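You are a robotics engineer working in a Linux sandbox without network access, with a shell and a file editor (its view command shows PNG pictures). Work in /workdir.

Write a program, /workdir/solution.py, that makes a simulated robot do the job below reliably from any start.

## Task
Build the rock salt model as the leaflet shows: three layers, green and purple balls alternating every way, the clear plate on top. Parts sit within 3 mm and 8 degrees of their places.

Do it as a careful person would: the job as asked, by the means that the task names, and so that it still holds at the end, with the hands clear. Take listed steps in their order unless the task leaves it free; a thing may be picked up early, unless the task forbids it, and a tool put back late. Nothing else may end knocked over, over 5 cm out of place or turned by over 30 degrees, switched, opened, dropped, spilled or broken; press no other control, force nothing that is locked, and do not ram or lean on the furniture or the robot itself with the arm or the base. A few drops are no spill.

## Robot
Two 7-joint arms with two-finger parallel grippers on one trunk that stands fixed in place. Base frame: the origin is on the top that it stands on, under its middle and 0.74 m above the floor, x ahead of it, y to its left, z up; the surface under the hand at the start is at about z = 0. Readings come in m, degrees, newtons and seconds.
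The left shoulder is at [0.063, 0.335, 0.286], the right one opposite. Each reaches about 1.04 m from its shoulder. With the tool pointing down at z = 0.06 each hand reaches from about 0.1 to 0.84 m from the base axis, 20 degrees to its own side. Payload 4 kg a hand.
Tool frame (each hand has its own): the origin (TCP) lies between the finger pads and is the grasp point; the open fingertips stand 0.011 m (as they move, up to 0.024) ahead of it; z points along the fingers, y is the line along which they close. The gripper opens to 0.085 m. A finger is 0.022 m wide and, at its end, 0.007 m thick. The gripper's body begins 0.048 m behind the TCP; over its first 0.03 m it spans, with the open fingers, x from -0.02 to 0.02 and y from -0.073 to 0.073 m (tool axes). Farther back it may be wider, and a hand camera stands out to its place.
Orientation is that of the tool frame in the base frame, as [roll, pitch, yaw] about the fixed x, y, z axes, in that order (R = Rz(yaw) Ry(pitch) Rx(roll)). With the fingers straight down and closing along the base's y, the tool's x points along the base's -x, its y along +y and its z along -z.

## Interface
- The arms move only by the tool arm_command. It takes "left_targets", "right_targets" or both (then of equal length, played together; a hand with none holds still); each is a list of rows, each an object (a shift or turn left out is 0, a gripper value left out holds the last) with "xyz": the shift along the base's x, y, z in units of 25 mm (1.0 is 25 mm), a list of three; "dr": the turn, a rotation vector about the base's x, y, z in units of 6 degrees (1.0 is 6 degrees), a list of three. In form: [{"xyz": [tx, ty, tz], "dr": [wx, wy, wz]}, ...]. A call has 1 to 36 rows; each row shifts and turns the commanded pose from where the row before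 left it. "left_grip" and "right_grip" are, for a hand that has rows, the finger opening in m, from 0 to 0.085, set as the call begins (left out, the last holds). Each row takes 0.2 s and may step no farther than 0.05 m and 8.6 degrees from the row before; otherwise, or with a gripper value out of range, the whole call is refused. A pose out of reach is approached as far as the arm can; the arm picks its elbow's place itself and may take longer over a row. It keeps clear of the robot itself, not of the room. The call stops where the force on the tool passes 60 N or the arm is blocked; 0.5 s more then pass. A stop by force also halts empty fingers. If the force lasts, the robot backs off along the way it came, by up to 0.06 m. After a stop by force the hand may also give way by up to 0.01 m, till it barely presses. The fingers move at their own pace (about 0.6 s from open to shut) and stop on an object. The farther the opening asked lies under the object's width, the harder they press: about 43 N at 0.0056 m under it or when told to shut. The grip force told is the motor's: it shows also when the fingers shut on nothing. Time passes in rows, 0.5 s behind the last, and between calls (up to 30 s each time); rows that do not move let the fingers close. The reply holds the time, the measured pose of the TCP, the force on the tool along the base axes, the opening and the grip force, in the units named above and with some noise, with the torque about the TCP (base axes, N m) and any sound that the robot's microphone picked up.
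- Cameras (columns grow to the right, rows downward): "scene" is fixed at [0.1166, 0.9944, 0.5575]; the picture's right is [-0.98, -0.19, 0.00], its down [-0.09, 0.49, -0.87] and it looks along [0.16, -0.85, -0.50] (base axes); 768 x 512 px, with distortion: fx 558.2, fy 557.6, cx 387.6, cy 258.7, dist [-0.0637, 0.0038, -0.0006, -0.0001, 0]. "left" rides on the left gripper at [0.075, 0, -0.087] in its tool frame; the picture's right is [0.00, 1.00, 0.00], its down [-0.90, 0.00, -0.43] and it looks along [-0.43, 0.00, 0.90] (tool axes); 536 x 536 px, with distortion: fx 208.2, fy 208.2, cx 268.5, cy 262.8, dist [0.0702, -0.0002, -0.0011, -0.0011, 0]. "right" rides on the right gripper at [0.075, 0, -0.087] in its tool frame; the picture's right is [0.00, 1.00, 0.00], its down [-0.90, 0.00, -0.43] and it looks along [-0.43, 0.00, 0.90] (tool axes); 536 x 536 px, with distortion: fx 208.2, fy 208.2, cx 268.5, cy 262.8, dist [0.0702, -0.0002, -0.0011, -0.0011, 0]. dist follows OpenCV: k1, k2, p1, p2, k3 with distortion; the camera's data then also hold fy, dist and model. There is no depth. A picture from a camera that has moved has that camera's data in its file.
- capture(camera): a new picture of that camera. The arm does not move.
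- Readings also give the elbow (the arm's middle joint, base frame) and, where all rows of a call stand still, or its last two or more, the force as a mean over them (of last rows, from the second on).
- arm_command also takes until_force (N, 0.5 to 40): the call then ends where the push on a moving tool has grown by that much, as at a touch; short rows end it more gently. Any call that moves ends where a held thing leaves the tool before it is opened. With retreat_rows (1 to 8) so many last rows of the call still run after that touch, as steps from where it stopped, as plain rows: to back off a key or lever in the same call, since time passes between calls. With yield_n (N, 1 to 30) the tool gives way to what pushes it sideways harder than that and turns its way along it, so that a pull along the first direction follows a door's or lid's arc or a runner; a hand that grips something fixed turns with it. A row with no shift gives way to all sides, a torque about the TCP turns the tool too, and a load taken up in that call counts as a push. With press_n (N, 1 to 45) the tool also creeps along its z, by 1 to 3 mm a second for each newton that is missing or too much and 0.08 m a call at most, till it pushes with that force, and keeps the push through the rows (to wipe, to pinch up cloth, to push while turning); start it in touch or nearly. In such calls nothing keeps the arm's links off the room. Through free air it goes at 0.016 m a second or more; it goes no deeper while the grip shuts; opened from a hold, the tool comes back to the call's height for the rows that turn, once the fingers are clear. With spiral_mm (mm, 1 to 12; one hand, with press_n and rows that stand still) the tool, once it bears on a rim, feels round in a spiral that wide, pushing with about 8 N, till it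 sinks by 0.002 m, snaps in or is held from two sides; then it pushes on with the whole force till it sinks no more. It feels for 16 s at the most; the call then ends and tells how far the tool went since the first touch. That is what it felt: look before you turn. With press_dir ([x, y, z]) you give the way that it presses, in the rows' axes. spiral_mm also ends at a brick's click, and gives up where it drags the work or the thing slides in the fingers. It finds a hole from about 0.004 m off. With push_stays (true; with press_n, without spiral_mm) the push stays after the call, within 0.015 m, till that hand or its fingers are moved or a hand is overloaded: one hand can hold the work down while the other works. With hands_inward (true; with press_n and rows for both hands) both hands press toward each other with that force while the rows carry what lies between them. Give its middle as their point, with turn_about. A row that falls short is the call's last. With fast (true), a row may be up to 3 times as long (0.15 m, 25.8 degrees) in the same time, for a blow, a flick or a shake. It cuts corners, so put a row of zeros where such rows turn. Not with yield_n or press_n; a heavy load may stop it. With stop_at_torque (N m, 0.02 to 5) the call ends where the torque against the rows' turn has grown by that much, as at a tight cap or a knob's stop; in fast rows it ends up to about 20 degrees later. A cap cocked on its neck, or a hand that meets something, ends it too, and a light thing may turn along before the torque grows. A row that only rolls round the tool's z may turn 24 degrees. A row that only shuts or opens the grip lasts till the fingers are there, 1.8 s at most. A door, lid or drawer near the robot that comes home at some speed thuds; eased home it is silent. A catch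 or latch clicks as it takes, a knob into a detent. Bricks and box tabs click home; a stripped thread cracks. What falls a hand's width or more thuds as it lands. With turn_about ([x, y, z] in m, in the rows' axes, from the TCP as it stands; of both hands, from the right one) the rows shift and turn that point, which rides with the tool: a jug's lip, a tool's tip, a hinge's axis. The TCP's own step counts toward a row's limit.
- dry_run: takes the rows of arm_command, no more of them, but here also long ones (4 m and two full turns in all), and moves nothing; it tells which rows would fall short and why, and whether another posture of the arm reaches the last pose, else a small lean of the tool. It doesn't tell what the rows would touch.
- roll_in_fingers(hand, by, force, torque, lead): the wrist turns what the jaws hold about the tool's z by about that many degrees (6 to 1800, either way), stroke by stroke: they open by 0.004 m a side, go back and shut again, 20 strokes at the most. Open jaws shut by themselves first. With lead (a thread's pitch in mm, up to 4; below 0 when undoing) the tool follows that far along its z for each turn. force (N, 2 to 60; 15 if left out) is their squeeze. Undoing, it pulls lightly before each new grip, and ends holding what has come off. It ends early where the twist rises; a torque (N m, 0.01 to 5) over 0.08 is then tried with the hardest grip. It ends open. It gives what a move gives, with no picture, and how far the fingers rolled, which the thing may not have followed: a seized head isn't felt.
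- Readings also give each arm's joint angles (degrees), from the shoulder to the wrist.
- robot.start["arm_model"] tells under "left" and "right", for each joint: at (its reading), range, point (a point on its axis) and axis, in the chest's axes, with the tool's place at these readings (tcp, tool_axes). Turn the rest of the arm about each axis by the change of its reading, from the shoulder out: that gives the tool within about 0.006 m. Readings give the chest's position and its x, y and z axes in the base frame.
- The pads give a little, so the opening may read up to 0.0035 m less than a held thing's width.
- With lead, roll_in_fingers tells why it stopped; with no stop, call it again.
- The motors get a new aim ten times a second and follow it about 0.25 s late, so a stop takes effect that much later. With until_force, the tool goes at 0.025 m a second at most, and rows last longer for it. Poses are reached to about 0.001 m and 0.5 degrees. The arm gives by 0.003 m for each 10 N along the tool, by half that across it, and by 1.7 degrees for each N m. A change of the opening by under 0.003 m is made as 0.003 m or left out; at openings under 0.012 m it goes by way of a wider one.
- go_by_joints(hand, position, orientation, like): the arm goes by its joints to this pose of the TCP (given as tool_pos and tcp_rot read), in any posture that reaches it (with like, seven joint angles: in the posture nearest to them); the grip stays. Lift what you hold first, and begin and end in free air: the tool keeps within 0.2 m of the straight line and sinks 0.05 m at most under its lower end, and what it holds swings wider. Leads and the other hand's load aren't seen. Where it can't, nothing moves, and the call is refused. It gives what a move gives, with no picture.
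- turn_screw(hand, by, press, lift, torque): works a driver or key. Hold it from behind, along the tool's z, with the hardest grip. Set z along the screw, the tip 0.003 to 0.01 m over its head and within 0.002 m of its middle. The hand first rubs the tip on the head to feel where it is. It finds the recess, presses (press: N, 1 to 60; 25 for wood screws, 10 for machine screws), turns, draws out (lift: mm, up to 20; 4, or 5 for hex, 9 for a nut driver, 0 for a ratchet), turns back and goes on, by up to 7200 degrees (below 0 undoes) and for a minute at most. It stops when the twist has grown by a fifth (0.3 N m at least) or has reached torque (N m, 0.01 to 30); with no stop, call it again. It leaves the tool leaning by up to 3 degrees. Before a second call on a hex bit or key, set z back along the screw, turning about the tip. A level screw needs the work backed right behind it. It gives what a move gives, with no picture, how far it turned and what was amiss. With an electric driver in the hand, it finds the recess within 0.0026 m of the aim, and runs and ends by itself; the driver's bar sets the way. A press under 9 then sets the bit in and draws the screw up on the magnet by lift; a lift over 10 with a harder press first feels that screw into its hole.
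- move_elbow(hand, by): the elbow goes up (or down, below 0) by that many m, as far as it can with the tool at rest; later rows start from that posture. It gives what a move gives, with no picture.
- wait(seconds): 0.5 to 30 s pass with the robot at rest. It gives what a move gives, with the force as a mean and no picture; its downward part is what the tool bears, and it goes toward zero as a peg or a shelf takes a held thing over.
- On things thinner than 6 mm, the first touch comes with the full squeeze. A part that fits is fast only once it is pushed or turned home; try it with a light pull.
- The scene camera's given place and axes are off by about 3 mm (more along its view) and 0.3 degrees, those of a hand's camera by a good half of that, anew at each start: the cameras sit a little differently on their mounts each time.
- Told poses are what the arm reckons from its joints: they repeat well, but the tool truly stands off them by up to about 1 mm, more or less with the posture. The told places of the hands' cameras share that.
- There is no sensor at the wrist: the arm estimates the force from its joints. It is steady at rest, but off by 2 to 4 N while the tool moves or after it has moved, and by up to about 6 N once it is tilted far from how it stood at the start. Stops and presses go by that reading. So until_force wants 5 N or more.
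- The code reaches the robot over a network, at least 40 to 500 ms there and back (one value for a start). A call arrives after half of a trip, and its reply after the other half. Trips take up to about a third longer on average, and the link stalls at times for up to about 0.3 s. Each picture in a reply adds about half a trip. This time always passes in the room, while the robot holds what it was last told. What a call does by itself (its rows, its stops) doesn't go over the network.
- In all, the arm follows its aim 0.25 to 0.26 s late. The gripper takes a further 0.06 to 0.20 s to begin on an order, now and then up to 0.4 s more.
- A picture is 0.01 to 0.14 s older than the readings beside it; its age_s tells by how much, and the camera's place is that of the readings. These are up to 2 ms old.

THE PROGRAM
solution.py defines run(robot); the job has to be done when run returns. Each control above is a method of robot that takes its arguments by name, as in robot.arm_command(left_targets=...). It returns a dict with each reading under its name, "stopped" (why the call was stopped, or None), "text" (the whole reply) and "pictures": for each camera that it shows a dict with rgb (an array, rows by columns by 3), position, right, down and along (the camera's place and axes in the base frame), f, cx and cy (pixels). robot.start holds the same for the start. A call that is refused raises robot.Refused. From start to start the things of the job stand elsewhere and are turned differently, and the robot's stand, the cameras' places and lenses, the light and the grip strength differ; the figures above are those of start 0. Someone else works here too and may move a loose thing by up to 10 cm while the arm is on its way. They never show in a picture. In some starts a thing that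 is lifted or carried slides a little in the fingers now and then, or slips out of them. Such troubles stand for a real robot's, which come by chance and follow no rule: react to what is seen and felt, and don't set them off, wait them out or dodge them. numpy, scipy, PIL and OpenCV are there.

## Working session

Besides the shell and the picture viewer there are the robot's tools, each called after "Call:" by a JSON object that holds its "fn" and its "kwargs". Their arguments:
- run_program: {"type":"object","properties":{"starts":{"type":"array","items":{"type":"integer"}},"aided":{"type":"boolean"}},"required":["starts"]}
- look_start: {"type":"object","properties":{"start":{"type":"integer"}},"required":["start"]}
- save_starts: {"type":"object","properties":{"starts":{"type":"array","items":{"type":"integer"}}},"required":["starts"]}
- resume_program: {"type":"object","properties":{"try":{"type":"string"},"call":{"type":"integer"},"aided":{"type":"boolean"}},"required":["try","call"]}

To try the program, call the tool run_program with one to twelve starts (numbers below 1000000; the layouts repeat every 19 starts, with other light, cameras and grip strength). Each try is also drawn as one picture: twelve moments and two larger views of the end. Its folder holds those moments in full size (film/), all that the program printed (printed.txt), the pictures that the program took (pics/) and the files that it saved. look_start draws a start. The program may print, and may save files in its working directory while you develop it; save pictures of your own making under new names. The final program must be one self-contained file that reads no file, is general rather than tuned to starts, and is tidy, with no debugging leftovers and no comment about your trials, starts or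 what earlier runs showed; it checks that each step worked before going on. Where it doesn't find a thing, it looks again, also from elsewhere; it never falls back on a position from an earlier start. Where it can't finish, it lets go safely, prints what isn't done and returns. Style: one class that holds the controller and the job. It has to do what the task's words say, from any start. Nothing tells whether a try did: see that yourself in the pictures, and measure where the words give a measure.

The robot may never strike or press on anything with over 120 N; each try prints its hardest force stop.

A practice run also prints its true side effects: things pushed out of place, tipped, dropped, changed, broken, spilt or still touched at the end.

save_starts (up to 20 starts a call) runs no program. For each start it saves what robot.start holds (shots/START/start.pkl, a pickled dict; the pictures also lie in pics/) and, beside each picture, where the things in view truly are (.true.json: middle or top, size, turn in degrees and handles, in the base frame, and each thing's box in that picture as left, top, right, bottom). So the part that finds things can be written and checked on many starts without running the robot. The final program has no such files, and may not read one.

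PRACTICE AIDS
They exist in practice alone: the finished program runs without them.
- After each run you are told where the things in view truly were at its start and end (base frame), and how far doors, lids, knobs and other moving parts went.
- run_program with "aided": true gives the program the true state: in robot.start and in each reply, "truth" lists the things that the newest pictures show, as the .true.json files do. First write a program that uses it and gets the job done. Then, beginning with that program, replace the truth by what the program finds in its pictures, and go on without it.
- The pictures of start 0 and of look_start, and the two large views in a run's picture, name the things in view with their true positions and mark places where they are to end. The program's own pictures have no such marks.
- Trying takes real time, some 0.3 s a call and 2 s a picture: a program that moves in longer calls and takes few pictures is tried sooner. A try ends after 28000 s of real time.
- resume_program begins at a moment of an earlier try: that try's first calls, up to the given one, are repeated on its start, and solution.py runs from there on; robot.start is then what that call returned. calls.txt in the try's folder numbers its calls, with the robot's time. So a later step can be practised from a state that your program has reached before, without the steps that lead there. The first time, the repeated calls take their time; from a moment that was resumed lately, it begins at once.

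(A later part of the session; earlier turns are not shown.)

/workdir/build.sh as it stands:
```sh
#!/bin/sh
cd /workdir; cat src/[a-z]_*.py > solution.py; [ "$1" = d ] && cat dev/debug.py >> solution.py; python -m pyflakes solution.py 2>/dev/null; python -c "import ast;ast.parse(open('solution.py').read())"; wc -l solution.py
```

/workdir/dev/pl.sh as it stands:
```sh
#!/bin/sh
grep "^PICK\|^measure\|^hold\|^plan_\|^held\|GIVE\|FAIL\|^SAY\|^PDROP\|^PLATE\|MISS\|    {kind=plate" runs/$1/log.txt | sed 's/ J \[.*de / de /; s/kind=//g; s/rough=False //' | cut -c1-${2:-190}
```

Call:
{"fn": "run_program", "kwargs": {"starts": [140,141,142,143,144,145,146,147,148,149,150,151], "aided": true}}

```text
start 140: the program ran to its end; ended at 1254 s after 563 calls; force stops 0; side effects: none; picture: runs/031_start140/film.png
truly, at the start (base frame, m): lattice base middle [0.255, 0.18, 0.083], turned -90.0 degrees; green chloride ball middle [0.346, -0.082, 0.022], turned 82.0 degrees; purple sodium ball middle [0.164, 0.118, 0.022], turned -167.0 degrees; green chloride ball middle [0.149, 0.169, 0.022], turned 73.0 degrees; purple sodium ball middle [0.201, -0.27, 0.022], turned -59.0 degrees; purple sodium ball middle [0.146, 0.284, 0.022], turned 108.0 degrees; green chloride ball middle [0.338, -0.186, 0.022], turned -22.0 degrees; purple sodium ball middle [0.215, 0.283, 0.022], turned 8.0 degrees; green chloride ball middle [0.356, 0.142, 0.022], turned -165.0 degrees; green chloride ball middle [0.223, 0.434, 0.034], turned -49.0 degrees; green chloride ball middle [0.361, 0.436, 0.022], turned -110.0 degrees; purple sodium ball middle [0.275, 0.527, 0.022], turned -54.0 degrees; top plate middle [0.121, 0.022, 0.014], turned 102.0 degrees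; leaflet middle [0.546, 0.055, 0.133], turned -99.0 degrees; peg board middle [0.283, 0.005, 0.014], turned -95.0 degrees; peg board middle [0.259, 0.407, 0.014], turned -92.0 degrees
truly, at the end (base frame, m): lattice base middle [0.255, 0.18, 0.083], turned -90.0 degrees; green chloride ball middle [0.277, 0.202, 0.086], turned -35.0 degrees; purple sodium ball middle [0.278, 0.202, 0.042], turned 74.0 degrees; green chloride ball middle [0.278, 0.158, 0.042], turned 72.0 degrees; purple sodium ball middle [0.232, 0.202, 0.086], turned 128.0 degrees; purple sodium ball middle [0.233, 0.158, 0.13], turned -152.0 degrees; green chloride ball middle [0.233, 0.158, 0.086], turned 178.0 degrees; purple sodium ball middle [0.233, 0.157, 0.042], turned -131.0 degrees; green chloride ball middle [0.233, 0.202, 0.042], turned 15.0 degrees; green chloride ball middle [0.233, 0.203, 0.13], turned -78.0 degrees; purple sodium ball middle [0.278, 0.158, 0.086], turned -69.0 degrees; green chloride ball middle [0.277, 0.158, 0.13], turned -32.0 degrees; purple sodium ball middle [0.277, 0.202, 0.13], turned 49.0 degrees; top plate middle [0.256, 0.18, 0.165], turned -90.0 degrees; collection rack middle [0.305, -0.755, 0.042], turned -90.0 degrees; peg board middle [0.259, 0.407, 0.014], turned -92.0 degrees
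The model is built.

start 141: the program ran to its end; ended at 1188 s after 558 calls; force stops 0; side effects: none; picture: runs/031_start141/film.png
truly, at the start (base frame, m): lattice base middle [0.282, 0.086, 0.083], turned 170.0 degrees; green chloride ball middle [0.273, -0.2, 0.034], turned -90.0 degrees; purple sodium ball middle [0.404, 0.02, 0.022], turned 47.0 degrees; green chloride ball middle [0.399, -0.07, 0.022], turned -3.0 degrees; purple sodium ball middle [0.191, -0.335, 0.022], turned -94.0 degrees; purple sodium ball middle [0.216, -0.168, 0.022], turned -93.0 degrees; green chloride ball middle [0.168, 0.113, 0.022], turned 49.0 degrees; purple sodium ball middle [0.402, 0.398, 0.022], turned -39.0 degrees; green chloride ball middle [0.374, 0.315, 0.022], turned -5.0 degrees; green chloride ball middle [0.247, 0.433, 0.022], turned -122.0 degrees; purple sodium ball middle [0.2, -0.041, 0.022], turned 24.0 degrees; green chloride ball middle [0.179, 0.387, 0.022], turned 18.0 degrees; purple sodium ball middle [0.196, 0.323, 0.022], turned -142.0 degrees; top plate middle [0.278, -0.377, 0.014], turned 23.0 degrees; leaflet middle [0.586, 0.079, 0.133], turned -74.0 degrees; peg board middle [0.301, -0.12, 0.014], turned -88.0 degrees
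truly, at the end (base frame, m): lattice base middle [0.282, 0.086, 0.083], turned 170.0 degrees; green chloride ball middle [0.257, 0.068, 0.042], turned 79.0 degrees; purple sodium ball middle [0.299, 0.06, 0.042], turned 45.0 degrees; green chloride ball middle [0.308, 0.104, 0.13], turned 18.0 degrees; purple sodium ball middle [0.264, 0.111, 0.13], turned 97.0 degrees; purple sodium ball middle [0.308, 0.104, 0.086], turned 90.0 degrees; green chloride ball middle [0.307, 0.104, 0.042], turned 146.0 degrees; purple sodium ball middle [0.256, 0.067, 0.086], turned 138.0 degrees; green chloride ball middle [0.299, 0.06, 0.086], turned -45.0 degrees; green chloride ball middle [0.264, 0.111, 0.086], turned -13.0 degrees; purple sodium ball middle [0.264, 0.111, 0.042], turned 110.0 degrees; green chloride ball middle [0.256, 0.068, 0.13], turned -141.0 degrees; purple sodium ball middle [0.3, 0.061, 0.13], turned 128.0 degrees; top plate middle [0.282, 0.086, 0.165], turned 81.0 degrees; collection rack middle [0.355, -0.855, 0.042], turned -90.0 degrees; peg board middle [0.295, 0.29, 0.014], turned -90.0 degrees
The model is built.

start 142: the program ran to its end; ended at 996 s after 401 calls; force stops 0; side effects: none; picture: runs/031_start142/film.png
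truly, at the start (base frame, m): lattice base middle [0.406, 0.033, 0.083], turned 2.0 degrees; green chloride ball middle [0.28, -0.086, 0.022], turned 52.0 degrees; purple sodium ball middle [0.221, -0.015, 0.022], turned -100.0 degrees; green chloride ball middle [0.462, -0.236, 0.022], turned 112.0 degrees; purple sodium ball middle [0.376, -0.134, 0.034], turned 139.0 degrees; purple sodium ball middle [0.427, -0.099, 0.022], turned -43.0 degrees; green chloride ball middle [0.266, -0.169, 0.022], turned 7.0 degrees; purple sodium ball middle [0.25, 0.063, 0.022], turned 110.0 degrees; green chloride ball middle [0.227, 0.147, 0.022], turned 50.0 degrees; green chloride ball middle [0.449, 0.235, 0.022], turned 63.0 degrees; purple sodium ball middle [0.335, 0.147, 0.022], turned 61.0 degrees; green chloride ball middle [0.264, 0.34, 0.022], turned -169.0 degrees; purple sodium ball middle [0.269, 0.285, 0.022], turned -13.0 degrees; top plate middle [0.398, -0.364, 0.014], turned 49.0 degrees; peg board middle [0.345, -0.18, 0.014], turned -90.0 degrees; leaflet middle [0.625, 0.062, 0.133], turned -79.0 degrees
truly, at the end (base frame, m): lattice base middle [0.406, 0.033, 0.083], turned 2.0 degrees; green chloride ball middle [0.427, 0.056, 0.042], turned 164.0 degrees; purple sodium ball middle [0.426, 0.055, 0.086], turned 87.0 degrees; green chloride ball middle [0.383, 0.054, 0.086], turned -85.0 degrees; purple sodium ball middle [0.429, 0.012, 0.042], turned -8.0 degrees; purple sodium ball middle [0.383, 0.054, 0.042], turned -70.0 degrees; green chloride ball middle [0.384, 0.011, 0.042], turned -132.0 degrees; purple sodium ball middle [0.384, 0.01, 0.086], turned 25.0 degrees; green chloride ball middle [0.427, 0.056, 0.13], turned -37.0 degrees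; green chloride ball middle [0.428, 0.012, 0.086], turned -31.0 degrees; purple sodium ball middle [0.428, 0.012, 0.13], turned -118.0 degrees; green chloride ball middle [0.385, 0.011, 0.13], turned 15.0 degrees; purple sodium ball middle [0.383, 0.054, 0.13], turned 123.0 degrees; top plate middle [0.405, 0.033, 0.165], turned -89.0 degrees
The model is built.

start 143: the program ran to its end; ended at 1782 s after 783 calls; force stops 0; side effects: none; picture: runs/031_start143/film.png
truly, at the start (base frame, m): lattice base middle [0.335, 0.063, 0.083], turned 89.0 degrees; green chloride ball middle [0.146, 0.012, 0.022], turned -11.0 degrees; purple sodium ball middle [0.122, 0.057, 0.022], turned 173.0 degrees; green chloride ball middle [0.296, -0.352, 0.022], turned -91.0 degrees; purple sodium ball middle [0.334, 0.181, 0.022], turned -109.0 degrees; purple sodium ball middle [0.162, -0.36, 0.022], turned 80.0 degrees; green chloride ball middle [0.333, -0.119, 0.022], turned -88.0 degrees; purple sodium ball middle [0.212, 0.436, 0.022], turned 79.0 degrees; green chloride ball middle [0.373, -0.064, 0.022], turned -136.0 degrees; green chloride ball middle [0.165, 0.386, 0.022], turned -8.0 degrees; purple sodium ball middle [0.141, 0.21, 0.022], turned -102.0 degrees; green chloride ball middle [0.321, 0.227, 0.022], turned 7.0 degrees; purple sodium ball middle [0.156, 0.136, 0.022], turned -106.0 degrees; top plate middle [0.053, -0.188, 0.014], turned -100.0 degrees; leaflet middle [0.554, 0.131, 0.133], turned -91.0 degrees; peg board middle [0.245, -0.13, 0.014], turned -90.0 degrees
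truly, at the end (base frame, m): lattice base middle [0.335, 0.063, 0.083], turned 89.0 degrees; green chloride ball middle [0.314, 0.086, 0.13], turned 32.0 degrees; purple sodium ball middle [0.313, 0.086, 0.086], turned -3.0 degrees; green chloride ball middle [0.313, 0.041, 0.086], turned 165.0 degrees; purple sodium ball middle [0.357, 0.085, 0.042], turned -1.0 degrees; purple sodium ball middle [0.357, 0.085, 0.13], turned 37.0 degrees; green chloride ball middle [0.358, 0.085, 0.086], turned 179.0 degrees; purple sodium ball middle [0.313, 0.042, 0.13], turned -84.0 degrees; green chloride ball middle [0.357, 0.041, 0.042], turned 42.0 degrees; green chloride ball middle [0.357, 0.041, 0.13], turned -74.0 degrees; purple sodium ball middle [0.357, 0.041, 0.086], turned -128.0 degrees; green chloride ball middle [0.313, 0.086, 0.042], turned 146.0 degrees; purple sodium ball middle [0.312, 0.041, 0.042], turned -108.0 degrees; top plate middle [0.335, 0.063, 0.165], turned 0.0 degrees; collection rack middle [0.305, -0.855, 0.042], turned -90.0 degrees
The model is built.

start 144: the program ran to its end; ended at 1854 s after 732 calls; force stops 0; side effects: none; picture: runs/031_start144/film.png
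truly, at the start (base frame, m): lattice base middle [0.333, 0.166, 0.083], turned -88.0 degrees; green chloride ball middle [0.469, 0.06, 0.022], turned 128.0 degrees; purple sodium ball middle [0.28, -0.247, 0.022], turned 42.0 degrees; green chloride ball middle [0.351, -0.259, 0.022], turned -168.0 degrees; purple sodium ball middle [0.451, -0.039, 0.022], turned -21.0 degrees; purple sodium ball middle [0.355, -0.026, 0.034], turned 26.0 degrees; green chloride ball middle [0.408, -0.146, 0.022], turned 92.0 degrees; purple sodium ball middle [0.443, 0.29, 0.022], turned 13.0 degrees; green chloride ball middle [0.317, 0.441, 0.022], turned 135.0 degrees; green chloride ball middle [0.217, 0.139, 0.022], turned 45.0 degrees; purple sodium ball middle [0.346, 0.349, 0.034], turned -74.0 degrees; green chloride ball middle [0.267, 0.291, 0.022], turned -60.0 degrees; purple sodium ball middle [0.267, 0.342, 0.022], turned -132.0 degrees; top plate middle [0.111, 0.012, 0.014], turned -100.0 degrees; peg board middle [0.351, -0.046, 0.014], turned -101.0 degrees; peg board middle [0.345, 0.34, 0.014], turned -90.0 degrees
truly, at the end (base frame, m): lattice base middle [0.332, 0.166, 0.083], turned -88.0 degrees; green chloride ball middle [0.355, 0.144, 0.042], turned -55.0 degrees; purple sodium ball middle [0.309, 0.186, 0.086], turned 42.0 degrees; green chloride ball middle [0.355, 0.145, 0.13], turned -167.0 degrees; purple sodium ball middle [0.354, 0.189, 0.042], turned 63.0 degrees; purple sodium ball middle [0.311, 0.143, 0.042], turned 146.0 degrees; green chloride ball middle [0.354, 0.188, 0.086], turned -8.0 degrees; purple sodium ball middle [0.355, 0.144, 0.086], turned -54.0 degrees; green chloride ball middle [0.309, 0.187, 0.13], turned -73.0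 degrees; green chloride ball middle [0.309, 0.187, 0.042], turned -118.0 degrees; purple sodium ball middle [0.354, 0.188, 0.13], turned 3.0 degrees; green chloride ball middle [0.312, 0.143, 0.086], turned 2.0 degrees; purple sodium ball middle [0.311, 0.143, 0.13], turned 47.0 degrees; top plate middle [0.333, 0.166, 0.165], turned -87.0 degrees; collection rack middle [0.405, -0.805, 0.042], turned -90.0 degrees; peg board middle [0.345, 0.34, 0.014], turned -90.0 degrees
The model is built.

start 145: the program ran to its end; ended at 1599 s after 582 calls; force stops 0; side effects: none; picture: runs/031_start145/film.png
truly, at the start (base frame, m): lattice base middle [0.456, 0.029, 0.083], turned -114.0 degrees; green chloride ball middle [0.46, 0.212, 0.022], turned 133.0 degrees; purple sodium ball middle [0.232, -0.176, 0.022], turned 179.0 degrees; green chloride ball middle [0.258, -0.229, 0.022], turned 93.0 degrees; purple sodium ball middle [0.426, -0.233, 0.022], turned -107.0 degrees; purple sodium ball middle [0.408, -0.156, 0.022], turned -87.0 degrees; green chloride ball middle [0.325, -0.14, 0.034], turned 20.0 degrees; purple sodium ball middle [0.299, 0.378, 0.022], turned 17.0 degrees; green chloride ball middle [0.289, 0.146, 0.022], turned -171.0 degrees; green chloride ball middle [0.237, 0.143, 0.022], turned 93.0 degrees; purple sodium ball middle [0.23, 0.012, 0.022], turned -178.0 degrees; green chloride ball middle [0.245, 0.351, 0.022], turned 35.0 degrees; purple sodium ball middle [0.223, 0.101, 0.022], turned 87.0 degrees; top plate middle [0.205, -0.327, 0.014], turned -133.0 degrees; peg board middle [0.345, -0.18, 0.014], turned -90.0 degrees; peg board middle [0.342, 0.249, 0.014], turned -87.0 degrees
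truly, at the end (base frame, m): lattice base middle [0.456, 0.029, 0.083], turned -114.0 degrees; green chloride ball middle [0.427, 0.017, 0.086], turned -42.0 degrees; purple sodium ball middle [0.427, 0.017, 0.042], turned -42.0 degrees; green chloride ball middle [0.467, 0.0, 0.042], turned 178.0 degrees; purple sodium ball middle [0.467, -0.001, 0.086], turned -12.0 degrees; purple sodium ball middle [0.485, 0.041, 0.13], turned 172.0 degrees; green chloride ball middle [0.444, 0.058, 0.042], turned -150.0 degrees; purple sodium ball middle [0.427, 0.017, 0.13], turned 120.0 degrees; green chloride ball middle [0.444, 0.058, 0.13], turned -148.0 degrees; green chloride ball middle [0.485, 0.041, 0.086], turned 88.0 degrees; purple sodium ball middle [0.485, 0.04, 0.042], turned 118.0 degrees; green chloride ball middle [0.467, 0.0, 0.13], turned 45.0 degrees; purple sodium ball middle [0.444, 0.058, 0.086], turned -168.0 degrees; top plate middle [0.463, 0.038, 0.053], turned 67.0 degrees
Not done: 12 of the 12 balls are on the rods, and the top plate is not.

start 146: the program ran to its end; ended at 668 s after 361 calls; force stops 0; side effects: none; picture: runs/031_start146/film.png
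truly, at the start (base frame, m): lattice base middle [0.287, 0.008, 0.083], turned 84.0 degrees; green chloride ball middle [0.166, -0.133, 0.022], turned -115.0 degrees; purple sodium ball middle [0.398, -0.073, 0.022], turned -172.0 degrees; green chloride ball middle [0.389, -0.15, 0.016], turned 87.0 degrees; purple sodium ball middle [0.371, -0.288, 0.022], turned -12.0 degrees; purple sodium ball middle [0.243, -0.335, 0.022], turned 165.0 degrees; green chloride ball middle [0.283, -0.11, 0.022], turned -30.0 degrees; purple sodium ball middle [0.171, 0.139, 0.022], turned 14.0 degrees; green chloride ball middle [0.388, 0.135, 0.022], turned -132.0 degrees; green chloride ball middle [0.222, 0.202, 0.022], turned 97.0 degrees; purple sodium ball middle [0.386, 0.076, 0.022], turned -10.0 degrees; green chloride ball middle [0.375, 0.279, 0.022], turned 9.0 degrees; purple sodium ball middle [0.218, 0.149, 0.022], turned -91.0 degrees; top plate middle [0.416, -0.384, 0.014], turned 174.0 degrees; leaflet middle [0.625, -0.1, 0.133], turned -93.0 degrees; peg board middle [0.295, 0.19, 0.014], turned -90.0 degrees
truly, at the end (base frame, m): lattice base middle [0.287, 0.008, 0.083], turned 84.0 degrees; green chloride ball middle [0.311, 0.029, 0.086], turned 53.0 degrees; purple sodium ball middle [0.267, 0.033, 0.086], turned -2.0 degrees; green chloride ball middle [0.267, 0.032, 0.13], turned -67.0 degrees; purple sodium ball middle [0.311, 0.028, 0.13], turned 41.0 degrees; purple sodium ball middle [0.263, -0.011, 0.13], turned 69.0 degrees; green chloride ball middle [0.263, -0.012, 0.086], turned 156.0 degrees; purple sodium ball middle [0.262, -0.011, 0.042], turned 82.0 degrees; green chloride ball middle [0.267, 0.033, 0.042], turned -45.0 degrees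; green chloride ball middle [0.307, -0.016, 0.042], turned -127.0 degrees; purple sodium ball middle [0.31, 0.028, 0.042], turned 74.0 degrees; green chloride ball middle [0.307, -0.016, 0.13], turned -88.0 degrees; purple sodium ball middle [0.306, -0.016, 0.086], turned 39.0 degrees; top plate middle [0.286, 0.009, 0.165], turned -6.0 degrees
The model is built.

start 147: the program ran to its end; ended at 1024 s after 480 calls; force stops 0; side effects: none; picture: runs/031_start147/film.png
truly, at the start (base frame, m): lattice base middle [0.291, 0.049, 0.083], turned 84.0 degrees; green chloride ball middle [0.168, -0.365, 0.022], turned 79.0 degrees; purple sodium ball middle [0.336, -0.321, 0.022], turned -17.0 degrees; green chloride ball middle [0.123, -0.142, 0.022], turned 128.0 degrees; purple sodium ball middle [0.253, -0.138, 0.034], turned -147.0 degrees; purple sodium ball middle [0.237, -0.181, 0.034], turned 102.0 degrees; green chloride ball middle [0.153, 0.057, 0.022], turned 55.0 degrees; purple sodium ball middle [0.256, 0.366, 0.022], turned 66.0 degrees; green chloride ball middle [0.354, 0.21, 0.022], turned -169.0 degrees; green chloride ball middle [0.151, -0.078, 0.022], turned 88.0 degrees; purple sodium ball middle [0.342, 0.287, 0.022], turned -79.0 degrees; green chloride ball middle [0.172, -0.01, 0.022], turned 151.0 degrees; purple sodium ball middle [0.14, 0.196, 0.022], turned 54.0 degrees; top plate middle [0.365, -0.247, 0.014], turned -104.0 degrees; leaflet middle [0.559, 0.079, 0.133], turned -97.0 degrees; peg board middle [0.245, -0.18, 0.014], turned -90.0 degrees
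truly, at the end (base frame, m): lattice base middle [0.291, 0.049, 0.083], turned 84.0 degrees; green chloride ball middle [0.271, 0.074, 0.13], turned -154.0 degrees; purple sodium ball middle [0.271, 0.073, 0.086], turned -56.0 degrees; green chloride ball middle [0.267, 0.03, 0.086], turned 27.0 degrees; purple sodium ball middle [0.267, 0.03, 0.042], turned 49.0 degrees; purple sodium ball middle [0.311, 0.025, 0.086], turned -147.0 degrees; green chloride ball middle [0.311, 0.024, 0.042], turned -128.0 degrees; purple sodium ball middle [0.267, 0.03, 0.13], turned -102.0 degrees; green chloride ball middle [0.27, 0.073, 0.042], turned 35.0 degrees; green chloride ball middle [0.315, 0.068, 0.086], turned -94.0 degrees; purple sodium ball middle [0.315, 0.069, 0.042], turned 32.0 degrees; green chloride ball middle [0.31, 0.025, 0.13], turned 56.0 degrees; purple sodium ball middle [0.315, 0.069, 0.13], turned 139.0 degrees; top plate middle [0.29, 0.048, 0.165], turned -96.0 degrees
The model is built.

start 148: the program ran to its end; ended at 1411 s after 572 calls; force stops 0; side effects: none; picture: runs/031_start148/film.png
truly, at the start (base frame, m): lattice base middle [0.33, 0.126, 0.083], turned 96.0 degrees; green chloride ball middle [0.172, 0.042, 0.022], turned -99.0 degrees; purple sodium ball middle [0.263, -0.24, 0.022], turned 133.0 degrees; green chloride ball middle [0.204, -0.278, 0.022], turned -23.0 degrees; purple sodium ball middle [0.214, 0.182, 0.022], turned 128.0 degrees; purple sodium ball middle [0.26, -0.07, 0.034], turned 30.0 degrees; green chloride ball middle [0.378, -0.219, 0.022], turned 0.0 degrees; purple sodium ball middle [0.276, 0.483, 0.022], turned 112.0 degrees; green chloride ball middle [0.219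, 0.128, 0.022], turned -169.0 degrees; green chloride ball middle [0.193, 0.271, 0.022], turned 39.0 degrees; purple sodium ball middle [0.356, 0.359, 0.022], turned -105.0 degrees; green chloride ball middle [0.39, 0.277, 0.022], turned -64.0 degrees; purple sodium ball middle [0.218, 0.389, 0.022], turned -41.0 degrees; top plate middle [0.353, -0.298, 0.014], turned -159.0 degrees; leaflet middle [0.545, 0.02, 0.133], turned -83.0 degrees; peg board middle [0.239, -0.111, 0.014], turned -107.0 degrees
truly, at the end (base frame, m): lattice base middle [0.33, 0.126, 0.083], turned 96.0 degrees; green chloride ball middle [0.354, 0.107, 0.042], turned 164.0 degrees; purple sodium ball middle [0.355, 0.106, 0.086], turned 71.0 degrees; green chloride ball middle [0.354, 0.106, 0.13], turned -91.0 degrees; purple sodium ball middle [0.35, 0.15, 0.042], turned 34.0 degrees; purple sodium ball middle [0.311, 0.102, 0.042], turned 6.0 degrees; green chloride ball middle [0.35, 0.15, 0.086], turned 111.0 degrees; purple sodium ball middle [0.305, 0.145, 0.086], turned 140.0 degrees; green chloride ball middle [0.305, 0.146, 0.042], turned 45.0 degrees; green chloride ball middle [0.305, 0.146, 0.13], turned -143.0 degrees; purple sodium ball middle [0.35, 0.15, 0.13], turned -49.0 degrees; green chloride ball middle [0.31, 0.102, 0.086], turned -141.0 degrees; purple sodium ball middle [0.311, 0.102, 0.13], turned 180.0 degrees; top plate middle [0.335, 0.136, 0.053], turned 103.0 degrees; collection rack middle [0.355, -0.805, 0.042], turned -90.0 degrees; peg board middle [0.295, 0.34, 0.014], turned -90.0 degrees
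Not done: 12 of the 12 balls are on the rods, and the top plate is not.

start 149: the program ran to its end; ended at 1164 s after 560 calls; force stops 0; side effects: none; picture: runs/031_start149/film.png
truly, at the start (base frame, m): lattice base middle [0.384, -0.049, 0.083], turned -73.0 degrees; green chloride ball middle [0.427, -0.256, 0.022], turned 105.0 degrees; purple sodium ball middle [0.38, -0.468, 0.022], turned 117.0 degrees; green chloride ball middle [0.223, -0.114, 0.022], turned -81.0 degrees; purple sodium ball middle [0.326, -0.173, 0.022], turned -16.0 degrees; purple sodium ball middle [0.428, -0.324, 0.022], turned 70.0 degrees; green chloride ball middle [0.341, -0.326, 0.034], turned -47.0 degrees; purple sodium ball middle [0.257, 0.208, 0.022], turned -90.0 degrees; green chloride ball middle [0.31, 0.183, 0.034], turned 115.0 degrees; green chloride ball middle [0.446, 0.124, 0.022], turned 134.0 degrees; purple sodium ball middle [0.357, 0.267, 0.022], turned -160.0 degrees; green chloride ball middle [0.421, 0.219, 0.022], turned -139.0 degrees; purple sodium ball middle [0.228, 0.116, 0.022], turned -127.0 degrees; top plate middle [0.147, -0.446, 0.014], turned 24.0 degrees; leaflet middle [0.589, -0.168, 0.133], turned -91.0 degrees; peg board middle [0.345, 0.14, 0.014], turned -90.0 degrees
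truly, at the end (base frame, m): lattice base middle [0.384, -0.049, 0.083], turned -73.0 degrees; green chloride ball middle [0.369, -0.076, 0.086], turned 163.0 degrees; purple sodium ball middle [0.399, -0.021, 0.042], turned -155.0 degrees; green chloride ball middle [0.411, -0.063, 0.042], turned -159.0 degrees; purple sodium ball middle [0.369, -0.076, 0.042], turned -63.0 degrees; purple sodium ball middle [0.369, -0.076, 0.13], turned 73.0 degrees; green chloride ball middle [0.411, -0.064, 0.13], turned -104.0 degrees; purple sodium ball middle [0.411, -0.064, 0.086], turned 110.0 degrees; green chloride ball middle [0.398, -0.021, 0.086], turned 113.0 degrees; green chloride ball middle [0.356, -0.034, 0.042], turned -129.0 degrees; purple sodium ball middle [0.399, -0.021, 0.13], turned -131.0 degrees; green chloride ball middle [0.357, -0.034, 0.13], turned -45.0 degrees; purple sodium ball middle [0.357, -0.034, 0.086], turned -43.0 degrees; top plate middle [0.384, -0.049, 0.165], turned 106.0 degrees; peg board middle [0.345, -0.28, 0.014], turned -90.0 degrees
The model is built.

start 150: the program ran to its end; ended at 731 s after 358 calls; force stops 0; side effects: none; picture: runs/031_start150/film.png
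truly, at the start (base frame, m): lattice base middle [0.315, 0.137, 0.083], turned -167.0 degrees; green chloride ball middle [0.419, -0.074, 0.022], turned 96.0 degrees; purple sodium ball middle [0.276, -0.227, 0.022], turned -131.0 degrees; green chloride ball middle [0.441, -0.13, 0.022], turned 155.0 degrees; purple sodium ball middle [0.319, -0.267, 0.022], turned 93.0 degrees; purple sodium ball middle [0.247, -0.175, 0.022], turned -107.0 degrees; green chloride ball middle [0.274, -0.306, 0.022], turned -97.0 degrees; purple sodium ball middle [0.368, 0.399, 0.034], turned -179.0 degrees; green chloride ball middle [0.372, 0.329, 0.034], turned -62.0 degrees; green chloride ball middle [0.461, 0.085, 0.022], turned -60.0 degrees; purple sodium ball middle [0.472, 0.382, 0.022], turned 94.0 degrees; green chloride ball middle [0.347, 0.475, 0.022], turned -133.0 degrees; purple sodium ball middle [0.266, 0.28, 0.022], turned 40.0 degrees; top plate middle [0.473, -0.225, 0.014], turned 59.0 degrees; peg board middle [0.386, 0.328, 0.014], turned -87.0 degrees; peg board middle [0.345, -0.103, 0.014], turned -89.0 degrees
truly, at the end (base frame, m): lattice base middle [0.315, 0.137, 0.083], turned -167.0 degrees; green chloride ball middle [0.342, 0.121, 0.086], turned 67.0 degrees; purple sodium ball middle [0.332, 0.164, 0.086], turned 40.0 degrees; green chloride ball middle [0.298, 0.111, 0.042], turned 72.0 degrees; purple sodium ball middle [0.341, 0.12, 0.13], turned 92.0 degrees; purple sodium ball middle [0.298, 0.111, 0.086], turned 165.0 degrees; green chloride ball middle [0.331, 0.164, 0.13], turned -11.0 degrees; purple sodium ball middle [0.289, 0.154, 0.13], turned -1.0 degrees; green chloride ball middle [0.289, 0.154, 0.086], turned -156.0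 degrees; green chloride ball middle [0.331, 0.164, 0.042], turned 64.0 degrees; purple sodium ball middle [0.341, 0.121, 0.042], turned 36.0 degrees; green chloride ball middle [0.299, 0.111, 0.13], turned -137.0 degrees; purple sodium ball middle [0.289, 0.154, 0.042], turned 139.0 degrees; top plate middle [0.314, 0.138, 0.165], turned 14.0 degrees; collection rack middle [0.405, -0.805, 0.042], turned -90.0 degrees; peg board middle [0.387, 0.328, 0.014], turned -87.0 degrees
The model is built.

start 151: the program ran to its end; ended at 655 s after 343 calls; force stops 0; side effects: none; picture: runs/031_start151/film.png
truly, at the start (base frame, m): lattice base middle [0.279, -0.056, 0.083], turned -88.0 degrees; green chloride ball middle [0.206, 0.051, 0.022], turned 167.0 degrees; purple sodium ball middle [0.174, -0.353, 0.022], turned -34.0 degrees; green chloride ball middle [0.372, -0.322, 0.022], turned 98.0 degrees; purple sodium ball middle [0.319, -0.359, 0.022], turned -145.0 degrees; purple sodium ball middle [0.396, -0.214, 0.022], turned -73.0 degrees; green chloride ball middle [0.21, -0.172, 0.022], turned -117.0 degrees; purple sodium ball middle [0.165, -0.026, 0.022], turned 65.0 degrees; green chloride ball middle [0.411, -0.055, 0.022], turned -104.0 degrees; green chloride ball middle [0.204, 0.167, 0.022], turned 105.0 degrees; purple sodium ball middle [0.39, 0.301, 0.022], turned 130.0 degrees; green chloride ball middle [0.394, 0.251, 0.022], turned 58.0 degrees; purple sodium ball middle [0.273, 0.325, 0.022], turned 81.0 degrees; top plate middle [0.226, -0.479, 0.014], turned 49.0 degrees; leaflet middle [0.576, -0.138, 0.133], turned -93.0 degrees; peg board middle [0.286, -0.228, 0.014], turned -90.0 degrees
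truly, at the end (base frame, m): lattice base middle [0.279, -0.056, 0.083], turned -88.0 degrees; green chloride ball middle [0.3, -0.032, 0.086], turned -120.0 degrees; purple sodium ball middle [0.258, -0.079, 0.13], turned 103.0 degrees; green chloride ball middle [0.302, -0.077, 0.13], turned -81.0 degrees; purple sodium ball middle [0.3, -0.033, 0.13], turned -67.0 degrees; purple sodium ball middle [0.258, -0.079, 0.042], turned -151.0 degrees; green chloride ball middle [0.256, -0.034, 0.042], turned -146.0 degrees; purple sodium ball middle [0.3, -0.033, 0.042], turned -128.0 degrees; green chloride ball middle [0.302, -0.077, 0.042], turned 150.0 degrees; green chloride ball middle [0.256, -0.035, 0.13], turned -88.0 degrees; purple sodium ball middle [0.301, -0.077, 0.086], turned -142.0 degrees; green chloride ball middle [0.258, -0.079, 0.086], turned -114.0 degrees; purple sodium ball middle [0.256, -0.034, 0.086], turned -158.0 degrees; top plate middle [0.279, -0.056, 0.165], turned 92.0 degrees
The model is built.
```

```bash
cd /workdir; for s in 140 141 142 143 144 145 146 147 148 149 150 151; do echo $s drops $(grep -c "^PDROP" runs/031_start$s/log.txt) giveway $(grep -c "GIVE WAY" runs/031_start$s/log.txt) miss $(grep -c "^MISS" runs/031_start$s/log.txt) notheld $(grep -c "not held" runs/031_start$s/log.txt) surveys $(grep -c "^SURVEY" runs/031_start$s/log.txt) $(grep "^PLATE" runs/031_start$s/log.txt | sed 's/.*\[(\[[^,]*,[^,]*, \([0-9.]*\)\], \([0-9]*\)).*/\1\/\2/' | cut -c1-12 | uniq | tr '\n' ' '); done; ./build.sh; cp solution.py /tmp/solution_031.py; cp -r src /tmp/src_031
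```

```text
140 drops 3 giveway 0 miss 0 notheld 4 surveys 6 0.014/0 0.171/36 0.024/19
141 drops 3 giveway 1 miss 0 notheld 3 surveys 8 0.18/0 0.165/0
142 drops 2 giveway 0 miss 0 notheld 2 surveys 6 0.024/13 0.165/0
143 drops 3 giveway 2 miss 0 notheld 5 surveys 9 0.014/0 0.016/139 0.014/0 0.024/18
144 drops 3 giveway 0 miss 0 notheld 3 surveys 11 0.014/0 0.016/139 0.014/0
145 drops 1 giveway 1 miss 0 notheld 1 surveys 10 0.014/0 0.053/96
146 drops 1 giveway 0 miss 0 notheld 1 surveys 2 0.165/0
147 drops 3 giveway 0 miss 0 notheld 3 surveys 6 0.016/139 0.014/0 0.165/0
148 drops 2 giveway 0 miss 0 notheld 2 surveys 10 0.023/14 0.053/96
149 drops 3 giveway 1 miss 3 notheld 3 surveys 6 0.014/0 0.014/180 0.014/0
150 drops 2 giveway 0 miss 0 notheld 2 surveys 3 0.014/0 0.165/0
151 drops 1 giveway 0 miss 0 notheld 1 surveys 2 0.165/0
1658 solution.py
```

```bash
cd /workdir && dev/pl.sh 031_start149 200 | grep -n "MISS" -B6 | cut -c1-210 | head -40; echo; for s in 141 143; do dev/pl.sh 031_start$s 180 | grep "GIVE WAY" -B4; echo; done
```

```text
52-measure True {purple centre=[0.2561 0.2089 0.0220] ax=[0. 0. 1.]} true-est [ 0.9 -0.9 -0. ] tilt 0
53-measure True {purple centre=[0.2563 0.2089 0.0220] ax=[0. 0. 1.]} true-est [ 0.7 -0.9 -0. ] tilt 0
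54-hold 0.022 0.0215 {purple centre=[-0.0002 -0.0000 0.0121] ax=[ 0. -0. -1.]}
55-plan_install {purple rod=2 turn=225 pose=[0.4109 -0.0626 0.1240 -28.5 0.1000 0.1000]}
56-held {purple centre=[-0.0006 0.0002 0.0119] ax=[ 0. -0. -1.]} sh 0.74 n 17 true-est [-2.4  1.9 -6.7] tilt 22
57-  #172 t325 r c 23 [0.4109 -0.0624 0.1240 -28.3 0.1000 0.1000] err [-1.1 -0.5 82.8] [-0.2 -0.1  0.1] F [-1.9, -0.5, 0.9] w 0.0208 de 0.05 FAIL stopped in row 4 (right hand): the force on the tool chan
58:MISS [0. 0. 0.]
59-held {purple centre=[-0.0008 0.0003 0.0124] ax=[ 0. -0. -1.]} sh 0.74 n 17 true-est [-2.5  1.6 -6.5] tilt 22
60-  #177 t330 r c 23 [0.4111 -0.0626 0.1240 -28.3 0.1000 0.1000] err [-0.8  0.4 83. ] [0.2 0.3 0.4] F [-1.1, -0.5, 1.9] w 0.0208 de 0.05 FAIL stopped in row 4 (right hand): the force on the tool changed
61:MISS [0. 0. 0.]
62-held {purple centre=[-0.0012 0.0004 0.0127] ax=[ 0. -0. -1.]} sh 0.78 n 18 true-est [-1.9  1.  -6.3] tilt 22
63-  #182 t336 r c 24 [0.4143 -0.0639 0.1240 -28.2 0.1000 0.1000] err [ 1.6 -0.8 72.7] [-0.1  0.1 -0. ] F [2.0, -0.7, 0.5] w 0.0208 de 0.04 FAIL stopped in row 7 (right hand): the force on the tool chang
64:MISS [ 0.0026 -0.0014  0.    ]

SAY purple: in place
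PICK {part={green centre=[0.3954 -0.0704 0.0220] ax=[0. 0. 1.]} hand=right pose=[0.3954 -0.0704 0.0339 300.0 0.0000 0.0000] cost=0.103} [0 1 0 0]
measure True {green centre=[0.3974 -0.0702 0.0220] ax=[0. 0. 1.]} true-est [ 1.6  0.2 -0. ] tilt 0
measure False {green centre=[0.3974 -0.0702 0.0220] ax=[0. 0. 1.]} true-est [ 36.6 -64.8  -6. ] tilt 60
GIVE WAY

SAY purple: in place
PICK {part={green centre=[0.1485 0.0116 0.0220] ax=[0. 0. 1.]} hand=right pose=[0.1485 0.0116 0.0339 135.0 0.0000 0.0000] cost=0.212} [2 1 1 1]
measure True {green centre=[0.1464 0.0105 0.0220] ax=[0. 0. 1.]} true-est [-0.4  1.5  0. ] tilt 0
measure False {green centre=[0.1464 0.0105 0.0220] ax=[0. 0. 1.]} true-est [-48.4  23.5  -6. ] tilt 89
GIVE WAY
--
PICK {part={plate centre=[0.0506 -0.1910 -0.0000] ax=[-0. -0.  1.]} hand=right pose=[0.0526 -0.1838 0.0340 75.0 -28.0 0.0000] cost=1.876} [3 3 3 3]
measure True {plate centre=[0.0522 -0.1908 -0.0000] ax=[-0. -0.  1.]} true-est [ 0.8  2.8 14. ] tilt 0
measure True {plate centre=[0.0521 -0.1937 0.0000] ax=[-0. -0.  1.]} true-est [ 0.9  5.7 14. ] tilt 0
measure False {plate centre=[0.0521 -0.1937 0.0000] ax=[-0. -0.  1.]} true-est [ 0.9  5.7 14. ] tilt 0
GIVE WAY
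```

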